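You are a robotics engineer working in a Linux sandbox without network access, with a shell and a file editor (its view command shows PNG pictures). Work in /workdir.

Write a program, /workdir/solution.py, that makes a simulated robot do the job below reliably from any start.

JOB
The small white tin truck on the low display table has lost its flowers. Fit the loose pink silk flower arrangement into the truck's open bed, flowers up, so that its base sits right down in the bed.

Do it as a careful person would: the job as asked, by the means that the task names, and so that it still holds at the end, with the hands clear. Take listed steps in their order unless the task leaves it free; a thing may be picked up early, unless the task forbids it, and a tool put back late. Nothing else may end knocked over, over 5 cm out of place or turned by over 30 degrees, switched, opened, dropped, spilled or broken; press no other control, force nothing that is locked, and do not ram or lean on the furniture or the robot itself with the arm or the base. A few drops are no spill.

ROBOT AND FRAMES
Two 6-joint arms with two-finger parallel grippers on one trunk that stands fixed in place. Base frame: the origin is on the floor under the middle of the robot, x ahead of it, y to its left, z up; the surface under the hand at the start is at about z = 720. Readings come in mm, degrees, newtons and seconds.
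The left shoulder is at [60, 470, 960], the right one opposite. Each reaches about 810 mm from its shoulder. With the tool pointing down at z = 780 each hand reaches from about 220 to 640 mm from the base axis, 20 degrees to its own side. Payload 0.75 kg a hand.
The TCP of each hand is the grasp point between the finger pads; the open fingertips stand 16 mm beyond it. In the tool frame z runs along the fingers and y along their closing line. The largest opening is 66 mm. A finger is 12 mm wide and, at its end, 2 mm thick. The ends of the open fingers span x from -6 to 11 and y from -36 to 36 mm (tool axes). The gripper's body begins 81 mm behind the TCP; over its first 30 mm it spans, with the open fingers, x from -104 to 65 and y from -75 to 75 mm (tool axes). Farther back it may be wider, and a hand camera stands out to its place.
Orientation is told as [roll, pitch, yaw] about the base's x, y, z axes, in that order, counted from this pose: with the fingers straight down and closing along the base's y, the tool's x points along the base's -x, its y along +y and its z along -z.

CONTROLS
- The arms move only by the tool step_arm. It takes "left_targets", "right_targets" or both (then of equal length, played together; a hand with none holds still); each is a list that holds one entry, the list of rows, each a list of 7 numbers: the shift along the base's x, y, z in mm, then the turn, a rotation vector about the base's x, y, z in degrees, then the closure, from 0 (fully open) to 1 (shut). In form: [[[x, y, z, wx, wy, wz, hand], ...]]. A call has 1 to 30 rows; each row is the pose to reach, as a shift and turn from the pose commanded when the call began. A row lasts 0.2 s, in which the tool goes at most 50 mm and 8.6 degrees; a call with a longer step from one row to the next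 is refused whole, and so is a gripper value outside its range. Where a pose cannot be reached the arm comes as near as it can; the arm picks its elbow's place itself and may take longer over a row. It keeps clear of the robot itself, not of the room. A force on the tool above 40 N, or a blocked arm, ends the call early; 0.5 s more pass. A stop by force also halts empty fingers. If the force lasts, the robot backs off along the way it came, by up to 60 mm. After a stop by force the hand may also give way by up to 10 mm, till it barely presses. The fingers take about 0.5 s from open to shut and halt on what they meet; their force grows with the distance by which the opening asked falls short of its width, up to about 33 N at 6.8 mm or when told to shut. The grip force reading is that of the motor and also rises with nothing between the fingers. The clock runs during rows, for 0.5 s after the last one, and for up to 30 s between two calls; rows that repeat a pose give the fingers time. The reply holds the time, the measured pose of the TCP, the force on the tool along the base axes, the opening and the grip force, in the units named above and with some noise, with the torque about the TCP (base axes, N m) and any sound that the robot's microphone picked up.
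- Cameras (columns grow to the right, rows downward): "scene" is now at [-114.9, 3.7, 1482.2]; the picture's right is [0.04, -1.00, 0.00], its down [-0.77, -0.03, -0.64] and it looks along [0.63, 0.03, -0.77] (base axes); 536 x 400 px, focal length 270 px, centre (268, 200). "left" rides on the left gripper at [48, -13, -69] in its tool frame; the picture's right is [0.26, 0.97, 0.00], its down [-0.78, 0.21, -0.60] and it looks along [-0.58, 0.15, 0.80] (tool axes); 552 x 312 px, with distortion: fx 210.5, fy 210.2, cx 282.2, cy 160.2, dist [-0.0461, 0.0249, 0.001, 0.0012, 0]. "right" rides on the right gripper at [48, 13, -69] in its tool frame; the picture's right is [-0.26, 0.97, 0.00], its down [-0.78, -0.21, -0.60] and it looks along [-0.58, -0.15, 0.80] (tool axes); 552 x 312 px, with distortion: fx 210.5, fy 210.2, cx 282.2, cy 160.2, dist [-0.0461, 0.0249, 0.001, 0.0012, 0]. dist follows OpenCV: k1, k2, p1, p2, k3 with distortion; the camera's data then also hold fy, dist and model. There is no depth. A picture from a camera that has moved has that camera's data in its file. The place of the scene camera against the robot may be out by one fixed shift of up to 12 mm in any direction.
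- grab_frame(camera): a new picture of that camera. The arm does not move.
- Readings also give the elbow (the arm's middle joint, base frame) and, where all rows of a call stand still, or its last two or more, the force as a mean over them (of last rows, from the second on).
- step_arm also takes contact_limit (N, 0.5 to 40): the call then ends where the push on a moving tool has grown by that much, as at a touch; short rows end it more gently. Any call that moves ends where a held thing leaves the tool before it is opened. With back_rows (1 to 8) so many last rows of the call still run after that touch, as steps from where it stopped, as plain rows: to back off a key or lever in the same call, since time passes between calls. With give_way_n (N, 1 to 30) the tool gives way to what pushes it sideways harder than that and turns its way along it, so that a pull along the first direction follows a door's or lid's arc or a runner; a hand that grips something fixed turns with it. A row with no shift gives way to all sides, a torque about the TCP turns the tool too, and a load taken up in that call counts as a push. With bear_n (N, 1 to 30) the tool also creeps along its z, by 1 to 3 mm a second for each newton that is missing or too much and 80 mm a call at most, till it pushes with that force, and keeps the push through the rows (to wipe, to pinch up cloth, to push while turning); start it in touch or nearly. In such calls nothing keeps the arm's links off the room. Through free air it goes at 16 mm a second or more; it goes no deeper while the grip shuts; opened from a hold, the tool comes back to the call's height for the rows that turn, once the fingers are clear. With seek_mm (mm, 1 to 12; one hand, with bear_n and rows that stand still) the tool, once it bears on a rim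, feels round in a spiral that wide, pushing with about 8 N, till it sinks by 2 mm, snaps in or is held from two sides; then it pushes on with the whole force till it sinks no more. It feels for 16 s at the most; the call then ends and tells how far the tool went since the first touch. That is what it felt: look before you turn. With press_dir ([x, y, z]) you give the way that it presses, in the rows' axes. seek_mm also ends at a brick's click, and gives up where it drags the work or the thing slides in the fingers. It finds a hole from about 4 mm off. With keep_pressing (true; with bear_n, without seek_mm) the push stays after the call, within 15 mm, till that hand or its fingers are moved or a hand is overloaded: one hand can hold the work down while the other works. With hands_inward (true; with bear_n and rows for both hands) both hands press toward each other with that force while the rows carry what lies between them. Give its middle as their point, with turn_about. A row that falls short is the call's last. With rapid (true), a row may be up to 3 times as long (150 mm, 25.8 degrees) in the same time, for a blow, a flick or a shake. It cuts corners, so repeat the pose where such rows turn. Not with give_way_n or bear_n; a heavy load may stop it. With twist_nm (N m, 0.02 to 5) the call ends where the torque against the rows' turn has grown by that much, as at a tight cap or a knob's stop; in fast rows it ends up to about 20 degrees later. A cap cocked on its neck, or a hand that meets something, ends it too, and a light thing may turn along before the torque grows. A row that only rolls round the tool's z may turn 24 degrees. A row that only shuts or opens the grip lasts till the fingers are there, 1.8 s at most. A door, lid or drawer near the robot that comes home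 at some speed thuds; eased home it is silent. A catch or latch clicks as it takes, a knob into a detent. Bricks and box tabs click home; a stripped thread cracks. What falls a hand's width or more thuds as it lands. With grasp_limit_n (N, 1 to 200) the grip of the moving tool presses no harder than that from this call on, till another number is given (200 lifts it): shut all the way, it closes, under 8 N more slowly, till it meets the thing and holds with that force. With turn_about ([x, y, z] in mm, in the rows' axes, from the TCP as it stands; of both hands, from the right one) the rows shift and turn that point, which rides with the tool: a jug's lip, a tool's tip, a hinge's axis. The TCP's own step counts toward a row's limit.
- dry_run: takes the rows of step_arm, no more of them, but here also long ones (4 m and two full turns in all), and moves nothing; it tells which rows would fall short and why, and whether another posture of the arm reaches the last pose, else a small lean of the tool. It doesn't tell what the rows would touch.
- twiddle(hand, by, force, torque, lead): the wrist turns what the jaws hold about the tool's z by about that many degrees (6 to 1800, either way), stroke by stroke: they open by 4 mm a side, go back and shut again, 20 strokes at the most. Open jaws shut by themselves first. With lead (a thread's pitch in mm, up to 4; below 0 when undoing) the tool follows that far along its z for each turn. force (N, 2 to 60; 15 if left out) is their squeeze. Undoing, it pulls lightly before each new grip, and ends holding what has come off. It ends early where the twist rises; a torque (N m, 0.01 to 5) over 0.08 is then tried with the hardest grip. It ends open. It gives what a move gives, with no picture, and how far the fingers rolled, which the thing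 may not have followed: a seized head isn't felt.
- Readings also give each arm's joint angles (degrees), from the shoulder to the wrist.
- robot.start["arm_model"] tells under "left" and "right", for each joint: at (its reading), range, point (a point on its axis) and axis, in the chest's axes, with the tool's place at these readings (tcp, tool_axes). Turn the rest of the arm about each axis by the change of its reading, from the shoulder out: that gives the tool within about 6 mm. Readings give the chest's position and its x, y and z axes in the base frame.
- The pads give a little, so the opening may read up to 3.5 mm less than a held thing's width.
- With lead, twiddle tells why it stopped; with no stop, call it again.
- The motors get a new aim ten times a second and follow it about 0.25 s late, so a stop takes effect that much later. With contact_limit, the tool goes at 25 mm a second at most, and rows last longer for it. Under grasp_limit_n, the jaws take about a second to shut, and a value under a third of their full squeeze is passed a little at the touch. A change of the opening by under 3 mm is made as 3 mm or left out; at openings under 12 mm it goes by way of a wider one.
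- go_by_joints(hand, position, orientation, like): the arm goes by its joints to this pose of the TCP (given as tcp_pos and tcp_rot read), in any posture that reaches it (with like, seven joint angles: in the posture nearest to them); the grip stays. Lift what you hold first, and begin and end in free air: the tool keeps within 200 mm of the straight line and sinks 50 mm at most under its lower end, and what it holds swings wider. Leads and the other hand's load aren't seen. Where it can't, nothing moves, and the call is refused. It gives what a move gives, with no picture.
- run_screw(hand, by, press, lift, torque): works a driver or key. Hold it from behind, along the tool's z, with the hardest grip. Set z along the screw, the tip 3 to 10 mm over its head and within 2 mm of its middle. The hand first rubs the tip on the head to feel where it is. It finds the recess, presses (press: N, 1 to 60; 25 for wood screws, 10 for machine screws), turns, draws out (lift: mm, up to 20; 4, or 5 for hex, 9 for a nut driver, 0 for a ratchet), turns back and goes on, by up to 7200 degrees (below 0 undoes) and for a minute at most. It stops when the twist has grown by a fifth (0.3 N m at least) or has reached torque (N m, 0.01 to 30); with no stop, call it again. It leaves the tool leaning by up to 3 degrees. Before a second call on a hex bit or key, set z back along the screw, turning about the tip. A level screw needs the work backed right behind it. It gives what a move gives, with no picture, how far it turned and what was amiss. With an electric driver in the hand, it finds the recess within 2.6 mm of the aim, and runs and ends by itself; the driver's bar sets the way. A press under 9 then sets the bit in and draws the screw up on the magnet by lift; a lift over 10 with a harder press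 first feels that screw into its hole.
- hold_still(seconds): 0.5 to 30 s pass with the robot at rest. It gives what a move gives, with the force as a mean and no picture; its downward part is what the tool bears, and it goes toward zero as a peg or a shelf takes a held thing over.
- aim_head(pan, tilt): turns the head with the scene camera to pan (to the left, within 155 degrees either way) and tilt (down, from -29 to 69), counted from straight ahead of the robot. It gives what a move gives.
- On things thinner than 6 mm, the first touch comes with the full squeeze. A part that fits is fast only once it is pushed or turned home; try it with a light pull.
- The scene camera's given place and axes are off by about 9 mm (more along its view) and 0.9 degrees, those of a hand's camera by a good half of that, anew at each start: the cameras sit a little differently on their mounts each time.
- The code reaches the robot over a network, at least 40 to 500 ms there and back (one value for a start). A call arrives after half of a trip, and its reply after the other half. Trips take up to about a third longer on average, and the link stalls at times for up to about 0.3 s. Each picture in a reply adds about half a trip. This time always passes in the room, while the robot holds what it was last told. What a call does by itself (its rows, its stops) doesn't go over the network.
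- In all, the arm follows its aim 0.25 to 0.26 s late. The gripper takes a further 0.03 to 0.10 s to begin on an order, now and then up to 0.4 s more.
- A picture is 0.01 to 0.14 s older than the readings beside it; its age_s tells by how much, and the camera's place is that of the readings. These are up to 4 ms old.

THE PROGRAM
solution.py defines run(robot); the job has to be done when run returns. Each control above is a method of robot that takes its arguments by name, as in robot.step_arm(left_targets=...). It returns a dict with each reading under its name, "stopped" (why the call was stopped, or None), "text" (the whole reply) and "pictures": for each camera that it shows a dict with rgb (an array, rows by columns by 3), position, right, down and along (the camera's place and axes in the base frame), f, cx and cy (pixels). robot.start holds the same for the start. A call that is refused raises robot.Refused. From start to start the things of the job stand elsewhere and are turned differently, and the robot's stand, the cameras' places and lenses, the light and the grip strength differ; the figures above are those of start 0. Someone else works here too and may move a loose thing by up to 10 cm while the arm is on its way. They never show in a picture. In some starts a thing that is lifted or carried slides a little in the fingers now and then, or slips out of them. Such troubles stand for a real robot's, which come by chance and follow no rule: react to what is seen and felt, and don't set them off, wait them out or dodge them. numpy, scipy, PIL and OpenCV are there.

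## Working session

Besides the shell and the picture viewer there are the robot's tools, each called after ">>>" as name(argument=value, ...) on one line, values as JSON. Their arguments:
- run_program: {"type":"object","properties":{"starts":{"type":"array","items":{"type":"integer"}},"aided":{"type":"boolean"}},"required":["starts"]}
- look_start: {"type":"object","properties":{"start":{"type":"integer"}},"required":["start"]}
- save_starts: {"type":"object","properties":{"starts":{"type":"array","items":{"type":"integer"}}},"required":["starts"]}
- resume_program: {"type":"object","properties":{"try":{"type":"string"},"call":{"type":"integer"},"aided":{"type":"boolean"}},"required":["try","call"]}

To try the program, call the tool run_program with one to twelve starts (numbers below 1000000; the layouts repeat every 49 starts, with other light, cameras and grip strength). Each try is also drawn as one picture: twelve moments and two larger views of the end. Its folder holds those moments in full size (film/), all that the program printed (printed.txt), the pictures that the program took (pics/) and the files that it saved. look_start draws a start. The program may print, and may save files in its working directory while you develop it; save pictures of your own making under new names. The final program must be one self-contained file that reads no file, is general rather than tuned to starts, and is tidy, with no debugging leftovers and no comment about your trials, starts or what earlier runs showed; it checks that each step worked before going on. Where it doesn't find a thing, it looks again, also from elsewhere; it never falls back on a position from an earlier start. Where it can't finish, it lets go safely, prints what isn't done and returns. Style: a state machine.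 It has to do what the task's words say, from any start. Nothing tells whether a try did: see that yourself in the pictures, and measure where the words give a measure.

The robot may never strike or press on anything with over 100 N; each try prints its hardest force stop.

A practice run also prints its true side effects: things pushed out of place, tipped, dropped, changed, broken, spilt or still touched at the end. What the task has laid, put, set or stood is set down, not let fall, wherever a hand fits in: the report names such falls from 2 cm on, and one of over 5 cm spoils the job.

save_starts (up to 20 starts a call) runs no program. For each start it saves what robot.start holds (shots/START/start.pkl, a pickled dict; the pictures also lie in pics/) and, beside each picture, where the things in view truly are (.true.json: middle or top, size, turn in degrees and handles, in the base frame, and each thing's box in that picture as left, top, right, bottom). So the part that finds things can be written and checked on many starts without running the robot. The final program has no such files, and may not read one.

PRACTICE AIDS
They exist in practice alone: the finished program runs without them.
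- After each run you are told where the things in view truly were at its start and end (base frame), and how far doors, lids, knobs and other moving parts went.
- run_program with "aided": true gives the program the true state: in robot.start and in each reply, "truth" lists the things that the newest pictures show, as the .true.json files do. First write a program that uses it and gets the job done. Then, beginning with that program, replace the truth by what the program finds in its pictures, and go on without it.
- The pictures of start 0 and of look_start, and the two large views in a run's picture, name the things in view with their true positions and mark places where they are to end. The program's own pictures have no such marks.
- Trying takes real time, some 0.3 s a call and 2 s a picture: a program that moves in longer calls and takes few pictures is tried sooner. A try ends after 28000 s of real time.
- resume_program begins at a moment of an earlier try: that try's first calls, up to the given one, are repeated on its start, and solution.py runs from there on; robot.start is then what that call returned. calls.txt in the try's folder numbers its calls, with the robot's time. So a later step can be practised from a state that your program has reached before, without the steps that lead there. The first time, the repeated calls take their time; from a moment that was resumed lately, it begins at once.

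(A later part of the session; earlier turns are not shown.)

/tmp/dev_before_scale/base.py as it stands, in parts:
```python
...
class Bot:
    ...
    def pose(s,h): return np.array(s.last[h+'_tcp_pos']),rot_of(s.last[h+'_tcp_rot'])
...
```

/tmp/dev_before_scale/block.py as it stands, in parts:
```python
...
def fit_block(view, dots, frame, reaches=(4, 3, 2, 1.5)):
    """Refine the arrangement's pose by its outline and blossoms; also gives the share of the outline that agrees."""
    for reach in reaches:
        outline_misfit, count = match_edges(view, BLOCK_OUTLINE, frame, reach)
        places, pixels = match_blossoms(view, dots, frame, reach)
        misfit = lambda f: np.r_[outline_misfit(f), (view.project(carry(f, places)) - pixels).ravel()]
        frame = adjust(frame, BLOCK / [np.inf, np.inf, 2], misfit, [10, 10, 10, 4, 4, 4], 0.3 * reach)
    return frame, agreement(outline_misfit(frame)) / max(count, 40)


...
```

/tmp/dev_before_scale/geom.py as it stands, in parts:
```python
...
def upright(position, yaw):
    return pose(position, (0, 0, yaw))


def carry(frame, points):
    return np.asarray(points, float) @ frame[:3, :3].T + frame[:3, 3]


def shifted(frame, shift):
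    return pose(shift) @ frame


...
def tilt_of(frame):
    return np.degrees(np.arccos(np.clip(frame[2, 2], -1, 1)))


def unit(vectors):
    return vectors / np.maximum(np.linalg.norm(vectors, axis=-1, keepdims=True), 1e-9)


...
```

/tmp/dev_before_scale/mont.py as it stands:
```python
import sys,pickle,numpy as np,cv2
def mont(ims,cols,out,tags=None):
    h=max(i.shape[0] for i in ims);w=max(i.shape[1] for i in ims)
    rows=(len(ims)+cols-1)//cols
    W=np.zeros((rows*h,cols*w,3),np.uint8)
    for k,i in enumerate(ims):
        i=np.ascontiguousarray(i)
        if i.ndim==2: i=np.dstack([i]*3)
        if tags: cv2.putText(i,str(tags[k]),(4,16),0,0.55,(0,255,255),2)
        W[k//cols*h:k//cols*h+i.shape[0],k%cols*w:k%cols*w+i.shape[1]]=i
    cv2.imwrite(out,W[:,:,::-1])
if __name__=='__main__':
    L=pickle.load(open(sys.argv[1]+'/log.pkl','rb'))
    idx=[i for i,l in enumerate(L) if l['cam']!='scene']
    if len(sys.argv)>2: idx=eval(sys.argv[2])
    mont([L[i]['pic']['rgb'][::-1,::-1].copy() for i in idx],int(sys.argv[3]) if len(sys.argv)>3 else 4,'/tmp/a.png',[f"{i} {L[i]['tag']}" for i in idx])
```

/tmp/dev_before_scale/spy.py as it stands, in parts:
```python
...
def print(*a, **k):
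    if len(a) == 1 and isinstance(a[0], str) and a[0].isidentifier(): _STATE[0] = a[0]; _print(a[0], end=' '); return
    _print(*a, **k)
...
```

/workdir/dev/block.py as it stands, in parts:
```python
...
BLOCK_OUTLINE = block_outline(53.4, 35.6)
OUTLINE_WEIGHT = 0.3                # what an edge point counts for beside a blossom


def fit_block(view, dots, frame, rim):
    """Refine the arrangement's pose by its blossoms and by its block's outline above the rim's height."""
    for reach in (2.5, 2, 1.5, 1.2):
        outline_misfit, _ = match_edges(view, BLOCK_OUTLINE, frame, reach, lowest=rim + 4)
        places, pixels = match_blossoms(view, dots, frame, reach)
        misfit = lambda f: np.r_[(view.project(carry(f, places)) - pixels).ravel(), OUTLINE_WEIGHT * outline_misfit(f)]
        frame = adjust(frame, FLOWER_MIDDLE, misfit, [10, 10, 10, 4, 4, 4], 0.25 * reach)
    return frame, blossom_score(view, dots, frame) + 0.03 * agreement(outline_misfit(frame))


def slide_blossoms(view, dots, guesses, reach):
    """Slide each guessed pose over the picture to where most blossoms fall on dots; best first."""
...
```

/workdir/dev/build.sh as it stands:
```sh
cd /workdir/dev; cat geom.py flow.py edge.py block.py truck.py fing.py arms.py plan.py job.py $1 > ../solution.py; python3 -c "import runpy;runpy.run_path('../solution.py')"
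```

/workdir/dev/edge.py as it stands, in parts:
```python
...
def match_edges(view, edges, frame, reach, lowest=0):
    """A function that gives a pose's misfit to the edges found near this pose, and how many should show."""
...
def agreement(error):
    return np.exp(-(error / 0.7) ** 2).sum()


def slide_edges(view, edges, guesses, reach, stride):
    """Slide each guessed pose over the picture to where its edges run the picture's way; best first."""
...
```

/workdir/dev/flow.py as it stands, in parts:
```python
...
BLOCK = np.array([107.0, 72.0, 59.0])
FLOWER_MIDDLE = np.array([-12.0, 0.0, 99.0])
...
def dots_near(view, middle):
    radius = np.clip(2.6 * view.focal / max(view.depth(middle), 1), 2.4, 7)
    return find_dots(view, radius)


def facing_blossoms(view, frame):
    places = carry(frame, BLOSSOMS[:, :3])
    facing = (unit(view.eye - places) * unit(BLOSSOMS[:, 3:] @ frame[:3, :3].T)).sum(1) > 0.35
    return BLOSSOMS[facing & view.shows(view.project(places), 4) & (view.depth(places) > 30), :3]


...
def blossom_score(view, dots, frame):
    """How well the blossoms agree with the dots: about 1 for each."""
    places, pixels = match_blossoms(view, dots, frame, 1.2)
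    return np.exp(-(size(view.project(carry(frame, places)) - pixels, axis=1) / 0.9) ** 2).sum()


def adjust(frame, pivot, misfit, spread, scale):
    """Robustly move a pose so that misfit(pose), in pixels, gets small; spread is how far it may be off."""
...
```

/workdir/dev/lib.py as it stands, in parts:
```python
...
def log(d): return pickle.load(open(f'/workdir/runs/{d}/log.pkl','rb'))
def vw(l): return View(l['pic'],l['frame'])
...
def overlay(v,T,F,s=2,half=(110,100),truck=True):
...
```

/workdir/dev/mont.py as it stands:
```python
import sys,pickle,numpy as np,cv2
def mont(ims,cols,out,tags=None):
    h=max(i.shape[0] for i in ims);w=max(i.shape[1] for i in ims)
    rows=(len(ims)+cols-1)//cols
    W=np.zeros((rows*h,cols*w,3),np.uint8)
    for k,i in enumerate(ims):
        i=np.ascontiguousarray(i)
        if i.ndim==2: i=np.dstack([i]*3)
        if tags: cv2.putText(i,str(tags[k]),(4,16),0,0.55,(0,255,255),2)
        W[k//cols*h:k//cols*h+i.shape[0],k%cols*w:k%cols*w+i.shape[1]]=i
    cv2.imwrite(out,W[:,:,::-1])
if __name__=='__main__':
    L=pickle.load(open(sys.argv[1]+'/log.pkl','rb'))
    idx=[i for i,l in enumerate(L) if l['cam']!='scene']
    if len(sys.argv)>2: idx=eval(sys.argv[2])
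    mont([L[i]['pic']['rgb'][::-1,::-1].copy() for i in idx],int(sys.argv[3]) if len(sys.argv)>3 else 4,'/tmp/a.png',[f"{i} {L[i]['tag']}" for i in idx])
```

View /tmp/a.png

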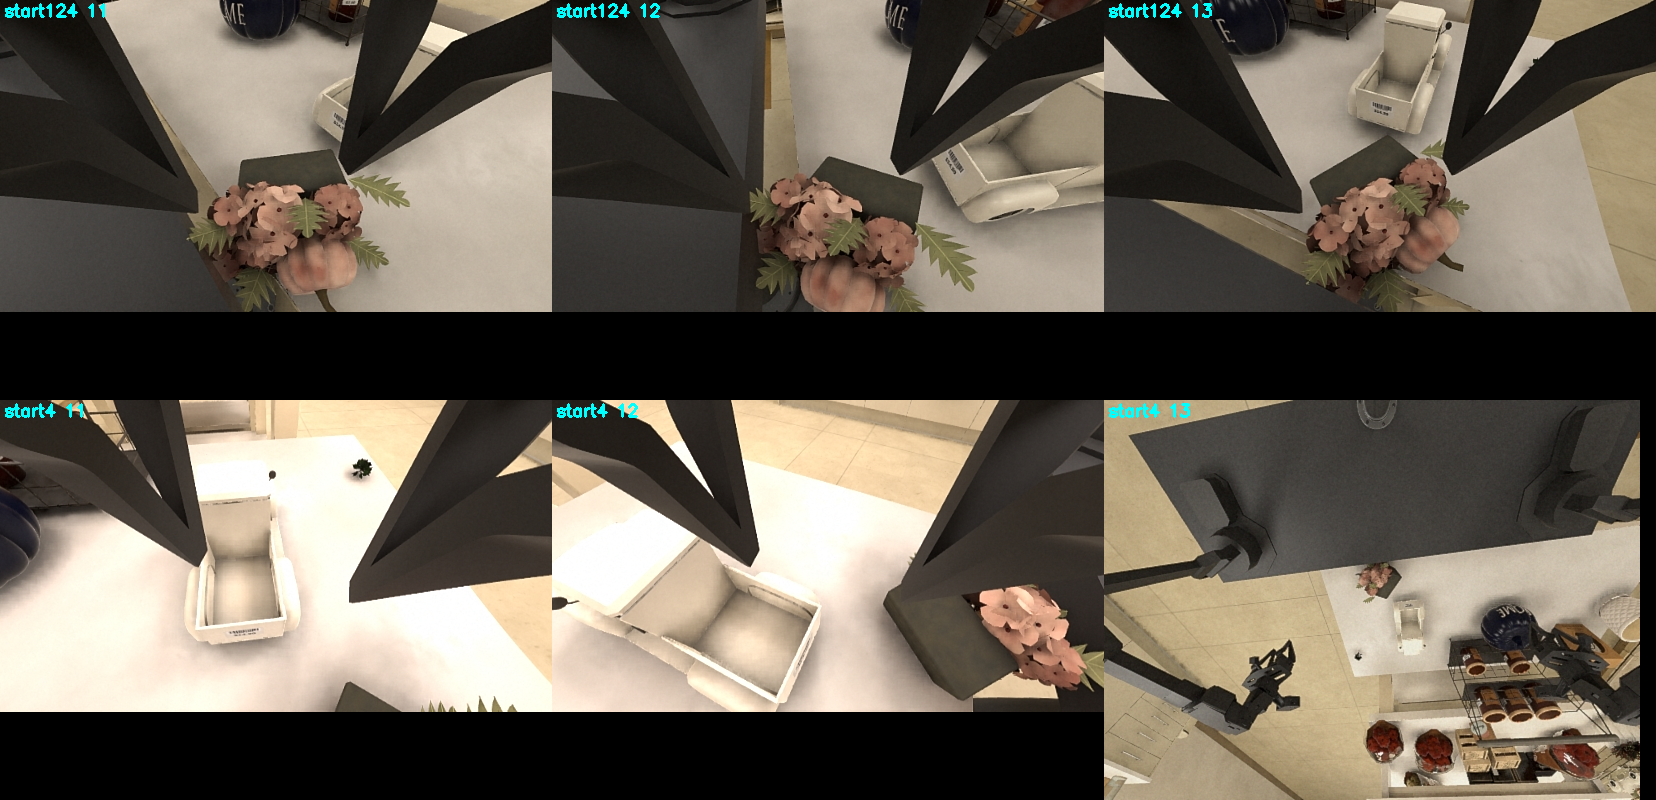

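```bash
cd /workdir/dev; cat >> block.py <<'E'


def tipped(edge, angle):
    """The arrangement's pose after it has tipped by that angle over this point of its bottom edge."""
    return pose(edge, angle * np.cross([0, 0, 1], unit(edge))) @ pose(-edge)


def locate_fallen(view, near, table):
    """The pose of the arrangement if it lies on one of its sides with its flowers near that place, and its score."""
    dots = dots_near(view, near)
    guesses = []
    for edge, yaw in itertools.product(FOOT_EDGES, range(0, 360, 6)):
        frame = upright(np.zeros(3), yaw) @ tipped(edge, FALLEN_TILT)
        guesses.append(shifted(frame, [*(near - carry(frame, FLOWER_MIDDLE))[:2], table]))
    slid = [*itertools.islice(slide_edges(view, BLOCK_OUTLINE, guesses, 60, 2), 25),
            *itertools.islice(slide_blossoms(view, dots, guesses, 60), 15)]
    fits = (fit_block(view, dots, fit_block(view, dots, guess, -np.inf, (5, 4))[0], -np.inf) for guess in slid)
    return max(fits, key=lambda fit: fit[1], default=(None, 0.0))
E
python3 - <<'E'
s=open('block.py').read()
s=s.replace("def fit_block(view, dots, frame, rim):","def fit_block(view, dots, frame, rim, reaches=(2.5, 2, 1.5, 1.2)):").replace("for reach in (2.5, 2, 1.5, 1.2):","for reach in reaches:")
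s=s.replace("OUTLINE_WEIGHT = 0.3 ","FOOT_EDGES = BLOCK * [(0, -0.5, 0), (0, 0.5, 0), (-0.5, 0, 0), (0.5, 0, 0)]\nFALLEN_TILT = 71.0                  # how far over it lies on its flowers\nOUTLINE_WEIGHT = 0.3 ")
open('block.py','w').write(s)
E
cat > tfall.py <<'E'
from lib import *
from mont import mont
ims=[];tags=[]
for a in sys.argv[1:]:
    d,idx=a.split(':'); L=log(d)
    for i in eval('['+idx+']'):
        l=L[i]
        if l['cam']=='scene' or l['tag']!='look': continue
        v=vw(l); t0=time.time(); F,s=locate_fallen(v,l['job']['spot'],720)
        m,n=match_edges(v,BLOCK_OUTLINE,F,1.5); t=l['truth'].get('F')
        print(d,i,'%.1f'%s,'outline %.0f/%d'%(agreement(m(F)),n),len(facing_blossoms(v,F)),carry(F,[2.9,-.2,73]),'yaw %.0f tilt %.0f'%(np.degrees(np.arctan2(F[1,0],F[0,0])),tilt_of(F)),t and (t['centre'],t['yaw'],t['tilt']),'%.1fs'%(time.time()-t0))
        im=overlay(v,F@pose([-15,0,-35]),F,2,(125,105),False); ims.append(im); tags.append(f'{d[4:]} {i} {s:.1f}')
mont(ims[:12],3,'/tmp/a.png',tags[:12])
E
python3 tfall.py 044_start124:11,12,13 037_start4:14,15,16
```

```text
044_start124 11 4.1 outline 15/56 34 [280.  -60.4 762.4] yaw 137 tilt 72 ([261.0, -68.0, 784.0], -35.0, 73) 3.5s
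044_start124 12 3.3 outline 43/56 28 [266.5 -60.3 760. ] yaw 143 tilt 80 ([262.0, -68.0, 784.0], -35.0, 73) 3.7s
044_start124 13 4.1 outline 5/44 29 [256.2 -66.  772. ] yaw 159 tilt 73 ([262.0, -68.0, 784.0], -35.0, 73) 3.5s
037_start4 14 3.3 outline 0/32 27 [279.6 -41.2 802. ] yaw -77 tilt 73 ([264.0, -67.0, 784.0], -39.0, 72) 3.1s
037_start4 15 4.0 outline 1/44 23 [283.1 -23.8 801.6] yaw 94 tilt 69 ([264.0, -67.0, 784.0], -39.0, 72) 3.3s
037_start4 16 3.9 outline 4/56 18 [286.8 -59.1 779.1] yaw -73 tilt 70 ([264.0, -67.0, 784.0], -39.0, 72) 2.9s
```

```bash
cd /workdir/dev; cat > tfall2.py <<'E'
from lib import *
for a in sys.argv[1:]:
    d,idx=a.split(':'); L=log(d)
    for i in eval('['+idx+']'):
        l=L[i]; view=v=vw(l); near=l['job']['spot']; table=720
        dots = dots_near(view, near)
        guesses = []
        for edge, yaw in itertools.product(FOOT_EDGES, range(0, 360, 6)):
            frame = upright(np.zeros(3), yaw) @ tipped(edge, FALLEN_TILT)
            guesses.append(shifted(frame, [*(near - carry(frame, FLOWER_MIDDLE))[:2], table]))
        print(d,i,l['truth']['F']['centre'],l['truth']['F']['yaw'])
        res=[]
        for k,g in enumerate(itertools.islice(slide_edges(view, BLOCK_OUTLINE, guesses, 60, 2), 40)):
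            F=g
            for reach in (5,4,3,2,1.5):
                m,n=match_edges(v,BLOCK_OUTLINE,F,reach); F=adjust(F,[0,0,20],m,[10,10,10,3,3,3],.3*reach)
            res.append((agreement(m(F))-.35*n,k,n,blossom_score(v,dots,F),carry(F,[2.9,-.2,73]),np.degrees(np.arctan2(F[1,0],F[0,0])),tilt_of(F),F[2,:2]))
        for r in sorted(res,key=lambda r:-r[0])[:5]: print('   %.0f k%d n%d b%.1f %s yaw %.0f tilt %.0f %s'%r)
E
python3 tfall2.py 044_start124:11,12,13 037_start4:14,15,16
```

```text
044_start124 11 [261.0, -68.0, 784.0] -35.0Traceback (most recent call last):
  File "/workdir/dev/tfall2.py", line 16, in <module>
    m,n=match_edges(v,BLOCK_OUTLINE,F,reach); F=adjust(F,[0,0,20],m,[10,10,10,3,3,3],.3*reach)
                                                ~~~~~~^^^^^^^^^^^^^^^^^^^^^^^^^^^^^^^^^^^^^^^^
  File "<string>", line 89, in adjust
  File "<string>", line 86, in <lambda>
TypeError: bad operand type for unary -: 'list'
```

```bash
cd /workdir; ls; ls dev; wc -l dev/{geom,flow,edge,block,truck,fing,arms,plan,job,spy}.py; cat dev/build.sh
```

```text
dev
pics
runs
shots
solution.py
start0
tab.py
arm0.py
arms.py
ba.pkl
ba.py
ba3.pkl
ba3.py
ba_obj.pkl
base.py
block.py
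box.pkl
boxfit.py
build.sh
cloud.pkl
common.py
crop.py
depth.pkl
dots.pkl
dots.py
dots2.npy
dots2.py
e1.py
e10.py
e11.py
e12.py
e13.py
e14.py
e15.py
e16.py
e17.py
e18.py
e19.py
e2.py
e20.py
e3.py
e4.py
e5.py
e6.py
e7.py
e8.py
e9.py
edge.py
fing.py
flow.py
fuse.py
gan.py
geom.py
job.py
job_old.py
kin.py
lib.py
match.pkl
mock.py
mock_stubs.py
mont.py
mvs.py
plan.py
plot.py
reach.py
scan.pkl
scan.py
sfm.py
spy.py
summ.py
tF.pkl
tP.pkl
tail.sh
tcal.py
tcal2.py
tfall.py
tfall2.py
tforce.py
tipres.pkl
tips.pkl
tips.py
tips2.py
tland0.py
tland1.py
tland2.py
tlead.py
tload.py
tmv.py
tmv2.py
tobs.py
toff.py
tov.py
tplan.py
tpoor.py
tr.sh
truck.py
tstage.py
tstat.py
ttau.py
twedge.py
views.py
x.py
x_topple.py
  121 dev/geom.py
  140 dev/flow.py
   91 dev/edge.py
   77 dev/block.py
   88 dev/truck.py
   41 dev/fing.py
  169 dev/arms.py
  154 dev/plan.py
  450 dev/job.py
  102 dev/spy.py
 1433 total
cd /workdir/dev; cat geom.py flow.py edge.py block.py truck.py fing.py arms.py plan.py job.py $1 > ../solution.py; python3 -c "import runpy;runpy.run_path('../solution.py')"
```

```bash
cd /workdir/dev; cat job.py
```

```text
# ---------------------------------------------------------------- the job

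BLOCK_CORNERS = np.array([(x, y, 0) for x in (-0.5, 0.5) for y in (-0.5, 0.5)]) * BLOCK
FOUND_TRUCK, GOOD_TRUCK, GOOD_BLOSSOMS = 42, 28, 6.6        # scores from which a fit is believed
FERN_THICKNESS = 7.7, 9.5           # the gap between fingers that have the fern by its thickest part
WEAK_HOLD = 7.3                     # under this gap the fern is on its way out of the fingers
LEAST_HOLD = 4.0                    # the fingers stay at least this far apart while they hold the fern
PATIENCE = 14                       # how often a state may be entered


class Stuck(Exception):
    """The job can't go on."""


class Lost(Exception):
    """The arrangement has left the fingers, or the watcher's sight."""


def side_heights(seen):
    """How high the block's right and left bottom edges are at the wheel arches."""
    return carry(seen, [[REAR_AXLE, side * BLOCK[1] / 2, 0] for side in (-1, 1)])[:, 2]


def in_bed(seen):
    return size(seen[:2, 3]) < 22 and seen[2, 3] < BED_RIM - 4


def roll_of(seen):
    return np.degrees(np.arcsin(seen[2, 1]))


def wedged(seen):
    """Whether the block has gone down between the wheel arches."""
    return in_bed(seen) and abs(roll_of(seen)) < 4 and side_heights(seen).max() < ARCH_TOP - 4


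def seated(seen):
    return in_bed(seen) and carry(seen, BLOCK_CORNERS)[:, 2].max() < BED_FLOOR + 4.5


class Job:
    """A state machine: each state is a method that returns the next one."""

    def __init__(self, robot):
        self.body = Body(robot)
        self.visits = Counter()
        self.truck = None           # the truck's pose as the scene camera has it
        self.truck_for = {}         # the same as each arm's own readings have it
        self.spot = None            # roughly where the flowers were last seen
        self.hand = None            # the hand that is at work
        self.flowers = None         # the arrangement's pose as that hand last saw it
        self.plan = None            # the move that is yet to be made with the arrangement
        self.grip = None            # the tool's pose in the frame of the arrangement that it holds
        self.poor_grasps = 0
        self.grip_offset = 0        # how far along the fern the next grasp is moved after a poor one
        self.watches = []           # poses from which the watcher looks at the bed; the first is in use
        self.watched = None         # the truck's pose as the watcher last saw it from there
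        self.drift = np.eye(4)      # how far the work in the bed has moved the truck
        self.seen = None            # the arrangement's pose in the truck's frame as the watcher last saw it

    def run(self):
        state = self.survey
        while state:
            self.visits[state.__name__] += 1
            if self.visits[state.__name__] > PATIENCE:
                raise Stuck(f"the step '{state.__name__}' keeps failing")
            try:
                state = state()
            except Lost:
                state = self.recover

    # ------------------------------------------------------------ helpers

    def park(self, *hands):
        for hand in hands:
            self.body.closure[hand] = OPEN
        self.body.move({hand: [parking(hand)] for hand in hands}, speed=200)
        if WATCHER in hands:
            self.watched = None

    def go_and_look(self, hand, tool):
        self.body.closure[hand] = OPEN
        self.body.move({hand: [tool]}, speed=200)
        return self.body.look(hand)

    def overviews(self):
        """Pictures of the table, from ever more places."""
        yield self.body.look("scene")
        for pan in (0, 30, -30):
            self.body.robot.aim_head(pan=pan, tilt=50)
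            yield self.body.look("scene")
        for hand in HANDS:
            yield self.go_and_look(hand, parking(hand) @ pose(turn=(0, -15, 0)))

    def close_views(self, hand, target, leans, distances):
        """Pictures of the target by that hand's camera, from up to three sides."""
        for swing in (0, 30, -30):
            heading = bearing(hand, target) + swing
            for tool in itertools.islice(vantages(self.body, hand, target, [heading], leans, distances), 1):
                yield self.go_and_look(hand, tool)

    def see_flowers(self, view, expected=None):
        """Take the standing arrangement's pose from this picture; False if it isn't found."""
        frame, score = (None, 0) if expected is None else locate_hanging(view, expected, np.inf)
        if score < GOOD_BLOSSOMS + 3:
            frame, score = max((frame, score), locate_flowers(view, self.spot, 120), key=lambda fit: fit[1])
        if score < GOOD_BLOSSOMS:
            return False
        on_table = clearances(frame, self.truck_for[self.hand])[0] > -15 and tilt_of(frame) < 9
        self.flowers = self.body.learn_bias(self.hand, frame) if on_table else frame
        self.spot = carry(self.flowers, FLOWER_MIDDLE)
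        return True

    def holding(self):
        return self.body.closure[self.hand] == SHUT and self.body.gap(self.hand) >= LEAST_HOLD

    def held(self):
        """The pose of the arrangement that the hand holds."""
        return self.body.tool(self.hand) @ inverse(self.grip)

    def take_through(self, stops, **options):
        """Take the held arrangement through these poses; False if something stopped the arm."""
        tools = [stop @ self.grip for stop in stops]
        if not self.body.reaches(self.hand, *tools, spare=-4):
            raise Lost
        arrived = self.body.move({self.hand: tools}, **options)
        if not self.holding():
            raise Lost
        return arrived

    def pull_back(self):
        """How far to aim along the bed so as to undo the way that the truck has rolled."""
        return -np.clip(self.drift[0, 3], -8, 8)

    def nudge(self, *stops):
        """Ease the block through these places in the bed (y, z, roll), and watch where it gets to."""
        x = HOVER[0, 3] + 0.5 if self.seen[2, 3] > BED_RIM - 3 else self.pull_back()
        stops = [self.truck_for[PLACER] @ pose([x, y, z], (roll, 0, 0.3 + 0.1 * abs(y))) for y, z, roll in stops]
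        self.take_through(stops, speed=10, turn_rate=6, touching=True)
        self.watch_held()

    def sunk_to(self, height):
        """That height for the block, or one just under its present one if that is lower."""
        return min(height, self.seen[2, 3] - 0.3)

    def let_go(self):
        """Free the fern and rise straight off it."""
        self.spot = carry(self.held(), FLOWER_MIDDLE)
        self.body.set_fingers(self.hand, AJAR)
        self.body.move({self.hand: [raised(self.body.tool(self.hand), 55)]}, speed=80)
        self.body.set_fingers(self.hand, OPEN)

    def put_back(self):
        """Take the arrangement from the bed back to where it was picked up."""
        self.body.move({WATCHER: [parking(WATCHER)]}, speed=200)
        self.watched = None
        truck = self.truck_for[PLACER]
        here = inverse(truck) @ self.held()
        way_back = way_to_bed(self.flowers, truck)[::-1]
        stops = [raised(self.held(), max(ARRIVAL[2, 3] - here[2, 3], 0)), *way_back, raised(self.flowers, 30)]
        self.body.move({PLACER: [stop @ self.grip for stop in stops]}, speed=100)
        self.body.move({PLACER: [raised(self.flowers, 4) @ self.grip]}, speed=30)

    def set_down(self):
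        """Let go of the arrangement; if it hangs free, put it back first."""
        if self.holding() and self.plan.into_bed and not (self.seen is not None and in_bed(self.seen)):
            self.put_back()
        self.let_go()

    def bed_views(self):
        """The watcher's pictures of the bed: from where it is, then from its other places."""
        for _ in self.watches:
            if self.watched is None:
                self.body.move({WATCHER: self.watches[:1]}, speed=200)
            yield self.body.look(WATCHER)
            self.watches, self.watched = self.watches[1:] + self.watches[:1], None

    def watch_bed(self, *expected):
        """Let the watcher see the arrangement, which is near one of these poses in the truck's frame."""
        for view in self.bed_views():
            truck, score = track_truck(view, self.truck_for[WATCHER])
            if score < GOOD_TRUCK:
                continue
            if self.watched is not None:
                moved = inverse(self.watched) @ truck
                moved = upright(moved[:3, 3] * [1, 1, 0], yaw_of(moved))
                self.drift, self.truck_for[PLACER] = self.drift @ moved, self.truck_for[PLACER] @ moved
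            self.watched = self.truck_for[WATCHER] = truck
            rim = carry(truck, [0, 0, BED_RIM])[2]
            flowers, score = max((locate_hanging(view, truck @ guess, rim) for guess in expected), key=lambda fit: fit[1])
            if score >= GOOD_BLOSSOMS:
                self.seen = inverse(truck) @ flowers
                return
        raise Lost

    def watch_held(self):
        """Watch the held arrangement, and take up how it sits in the fingers and where the truck stands."""
        self.watch_bed(inverse(self.truck_for[PLACER]) @ self.held())
        tool = self.body.tool(PLACER)
        held = pose(tool[:3, 3], (self.truck_for[PLACER] @ self.seen)[:3, :3]) @ pose(-self.grip[:3, 3])
        self.grip, self.truck_for[PLACER] = inverse(held) @ tool, held @ inverse(self.seen)

    # ------------------------------------------------------------ states

    def survey(self):
        """With the hands out of the way, find the truck and the flowers."""
        self.park(*HANDS)
        self.spot = self.plan = None
        for view in self.overviews():
            if self.truck is None:
                truck, score = search_truck(view, TABLE)
                if score >= FOUND_TRUCK:
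                    middle = view.at_height(view.project(carry(truck, TRUCK_MIDDLE)), TABLE + TRUCK_MIDDLE[2])[0]
                    self.truck = upright(middle, yaw_of(truck)) @ pose(-TRUCK_MIDDLE)
            if self.spot is None:
                self.spot = search_flowers(view, TABLE)
            if self.truck is not None and self.spot is not None:
                self.hand = max(HANDS, key=lambda hand: -size(self.spot - carry(MIRROR[hand], SHOULDER)))
                return self.sight_truck
        raise Stuck("the truck wasn't found" if self.truck is None else "the flowers weren't found")

    def sight_truck(self):
        """Let each hand see where the truck stands by its own readings."""
        for hand in (OTHER[self.hand], self.hand):
            for view in self.close_views(hand, carry(self.truck, BED_MIDDLE), (25, 35, 45), (320, 380, 440)):
                truck, score = locate_truck(view, self.truck)
                if score >= GOOD_TRUCK:
                    yaw = None if hand in self.truck_for else yaw_of(self.truck)
                    self.truck_for[hand] = self.body.learn_bias(hand, truck, yaw)
                    break
            else:
                self.truck = None
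                return self.survey
            if hand != self.hand:
                self.park(hand)
        return self.look

    def look(self):
        """Find the arrangement's pose from above."""
        for view in self.close_views(self.hand, self.spot, (0, 12, 24, 36), (200, 240)):
            if self.see_flowers(view):
                return self.choose
        return self.survey

    def choose(self):
        """Plan to take the arrangement into the bed, or else to a spot from where that can be done."""
        body, hand, other = self.body, self.hand, OTHER[self.hand]
        truck = self.truck_for[hand]
        bound_to_stage = hand != PLACER and self.plan is not None
        self.plan = (not bound_to_stage and plan_placing(body, self.flowers, truck)
                     or plan_staging(body, self.flowers, truck, (hand, other))
                     or plan_placing(body, self.flowers, truck, grips=[FAR_GRIP]))
        if self.plan is None:
            raise Stuck("no hand can reach the arrangement's fern")
        if self.plan.hand != hand:
            self.spot = carry(self.truck_for[other] @ inverse(truck), self.spot)
            self.park(hand)
            self.hand = other
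            return self.look
        if self.plan.into_bed:
            at_bed = [truck @ stop @ self.plan.grip for stop in (ARRIVAL, SEATED)]
            self.watches, self.watched = list(watch_places(body, self.truck_for[WATCHER], at_bed)), None
            if not self.watches:
                raise Stuck("the other hand finds no place to watch the bed from")
            if in_bed(inverse(truck) @ self.flowers):
                body.move({PLACER: [raised(at_bed[0], 20)]})
                return self.inspect
            on_way = [stop @ self.plan.grip for stop in (self.flowers, *self.plan.path)]
            body.move({WATCHER: [standby(self.watches[0], on_way)]}, speed=200)
        return self.approach

    def approach(self):
        """Look again from close by, with the hand already turned for the grasp, or else leaning less."""
        planned = self.flowers
        for turn, distance in ((0, 175), (20, 195)):
            tool = facing(self.body, self.hand, planned @ self.plan.grip @ pose(turn=(0, turn, 0)), self.spot, distance)
            if self.see_flowers(self.go_and_look(self.hand, tool), planned):
                moved = step_between(planned, self.flowers)
                return self.choose if size(moved[:3]) > 30 or abs(moved[5]) > 12 else self.grasp
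        return self.look

    def grasp(self):
        """Put the fingers down on both sides of the fern and shut them; the gap tells how well they have it."""
        body, hand = self.body, self.hand
        self.grip = shifted(self.plan.grip, self.grip_offset * FERN_FORWARD)
        goal = self.flowers @ self.grip
        body.closure[hand] = AJAR
        body.move({hand: [raised(goal, 38)]})
        if body.settle(hand, goal):
            body.set_fingers(hand, SHUT)
            self.grip = inverse(self.flowers) @ body.tool(hand)
            gap, (thin, thick) = body.gap(hand), FERN_THICKNESS
            if thin - 0.6 * self.poor_grasps <= gap <= thick + 2 * self.poor_grasps and self.holding():
                self.poor_grasps = self.grip_offset = 0
                return self.lift if self.plan.into_bed else self.stage
            self.poor_grasps += 1
            self.grip_offset = np.clip(self.grip_offset + (3 if gap < thin else -4), -6, 6) if gap > 6.2 else 0
        self.let_go()
        return self.approach

    def stage(self):
        """Move the arrangement just over the table to the planned spot and set it down."""
        height = self.flowers[2, 3] - self.plan.path[0][2, 3]
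        stops = [self.flowers] + [raised(stop, height) for stop in self.plan.path[1:]]
        self.take_through([raised(stop, SKIM) for stop in stops])
        resting = self.held()
        self.take_through([raised(resting, self.flowers[2, 3] + 5 - resting[2, 3])], speed=40)
        self.let_go()
        self.plan = None
        return self.look

    def lift(self):
        """Lift the arrangement a little, to see that the hold is good."""
        if self.watched is not None:
            self.watch_held()
            return self.enter
        self.seen = None
        self.take_through([raised(self.flowers, 25)], speed=80)
        if self.body.gap(PLACER) > WEAK_HOLD or self.visits["lift"] > 4:
            return self.carry_over
        self.take_through([raised(self.flowers, 4)], speed=40)
        self.let_go()
        return self.approach

    def carry_over(self):
        """Carry the arrangement over the bed."""
        arrived = self.take_through(way_to_bed(self.held(), self.truck_for[PLACER]), speed=130)
        return self.align if arrived else self.carry_over

    def align(self):
        """Bring the block level and square just over the bed's opening."""
        for _ in range(10):
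            self.watch_held()
            corners = carry(self.seen, BLOCK_CORNERS)
            if (np.abs(corners - carry(HOVER, BLOCK_CORNERS)).max(0) < [3.5, 2.6, 7.0]).all():
                return self.enter
            lack = HOVER[2, 3] - 4 - corners[:, 2].min()
            stops = [raised(self.seen, lack), HOVER] if lack > 0 else [HOVER]
            self.take_through([self.truck_for[PLACER] @ stop for stop in stops], speed=25, turn_rate=12)
        return self.recover

    def enter(self):
        """Bring the block down through the bed's opening, or up from a failed try, to just over the wheel arches."""
        height = self.seen[2, 3]
        over_opening = [(-2, height - 2, -1)] if height > BED_RIM else []
        self.nudge(*over_opening, (-2, ARCH_TOP + 6.5, -1.5))
        if self.seen[2, 3] > BED_RIM - 3:
            return self.align
        if height < ARCH_TOP and self.seen[2, 3] < ARCH_TOP - 1 and abs(roll_of(self.seen)) < 4:
            return self.lower                       # the truck came up with the block, so it is between the arches
        return self.tip_in

    def tip_in(self):
        """Slide the block down the right wall till it rests on that arch, with its left side dipping past the other."""
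        if self.body.gap(PLACER) < WEAK_HOLD - 1:
            return self.recover
        right = -6.5 - np.clip(self.drift[1, 3] - 4, 0, 8)
        self.nudge((right, self.sunk_to(ARCH_TOP + 4.5), -3), (right, self.sunk_to(ARCH_TOP - 1.5), -4.3))
        if side_heights(self.seen)[1] > ARCH_TOP - 1 and self.seen[1, 3] < -1.5:
            self.nudge((-6, ARCH_TOP - 3, -4.3))
        return self.lean if side_heights(self.seen)[1] < ARCH_TOP - 1 else self.enter

    def lean(self):
        """With its right edge just clear, push the block against the left arch till the truck yields."""
        start = self.drift[1, 3]
        for depth in (2.2, 2.7, 3.2):
            self.nudge((4, ARCH_TOP - depth, -4.5))
            left = side_heights(self.seen)[1]
            if left > ARCH_TOP + 0.5:
                return self.enter
            if self.drift[1, 3] > start + 1.5 and left < ARCH_TOP - 3.5:
                break
        return self.wedge

    def wedge(self):
        """Keep the block leaning on the left arch and level it, so that its right side goes down past the other."""
        for roll in (0.3, 0.8):
            self.nudge((6, self.sunk_to(ARCH_TOP - 5), roll))
            if wedged(self.seen) or roll_of(self.seen) > -1:
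                break
        if not wedged(self.seen) and side_heights(self.seen)[1] < ARCH_TOP:
            self.nudge((3.5, ARCH_TOP - 9.5, 0.3))
        return self.lower if wedged(self.seen) else self.enter

    def lower(self):
        """Push the block down between the arches for as long as the fern bears it."""
        while not seated(self.seen) and tilt_of(self.seen) < 3.5:
            height = self.seen[2, 3]
            self.nudge((0, max(height - 11, BED_FLOOR - 2), 0))
            if self.seen[2, 3] > height - 4:
                break
        self.let_go()
        return self.inspect

    def inspect(self):
        """With the hand off it, see how the arrangement sits in the bed; only the arches keep it from tipping."""
        self.watch_bed(*RESTING)
        if seated(self.seen):
            return self.finish
        if in_bed(self.seen) and abs(roll_of(self.seen)) < 5:
            return self.press
        self.flowers = self.truck_for[PLACER] @ self.seen
        self.spot = carry(self.flowers, FLOWER_MIDDLE)
        self.plan = plan_placing(self.body, self.flowers, self.truck_for[PLACER]) or self.plan
        return self.approach

    def press(self):
        """Press the arrangement home with the shut fingers on its pumpkin."""
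        body = self.body
        body.closure[PLACER] = SHUT
        truck, start = self.truck_for[PLACER], self.seen[2, 3]
        top = pressing_pose(body, truck @ self.seen)
        body.move({PLACER: [raised(top, 40)]}, speed=80)
        body.move({PLACER: [raised(top, 12)]}, speed=40)
        top = shifted(top, 0.5 * self.pull_back() * truck[:3, 0])
        for _ in range(5):
            height = self.seen[2, 3]
            body.move({PLACER: [raised(top, max(height - 16, BED_FLOOR - 7) - start)]}, speed=15, touching=True)
            self.watch_bed(raised(self.seen, -min(10, height - BED_FLOOR)), SEATED)
            if seated(self.seen) or self.seen[2, 3] > height - 2:
                break
        body.move({PLACER: [raised(body.tool(PLACER), 60)]}, speed=60)
        return self.inspect

    def recover(self):
        """Get the hand off the arrangement and look for it anew."""
        if self.body.closure[self.hand] == OPEN:
            return self.survey
        self.set_down()
        return self.survey if self.watched is None else self.inspect

    def finish(self):
        self.park(*HANDS)

    def give_up(self):
        """Set down what is held and take the hands away."""
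        if self.hand and self.body.closure[self.hand] != OPEN:
            self.set_down()
        self.park(*HANDS)


def run(robot):
    job = Job(robot)
    try:
        job.run()
    except (Stuck, robot.Refused) as reason:
        print("Not done: the flowers don't sit in the truck's bed, because", reason)
        job.give_up()
```

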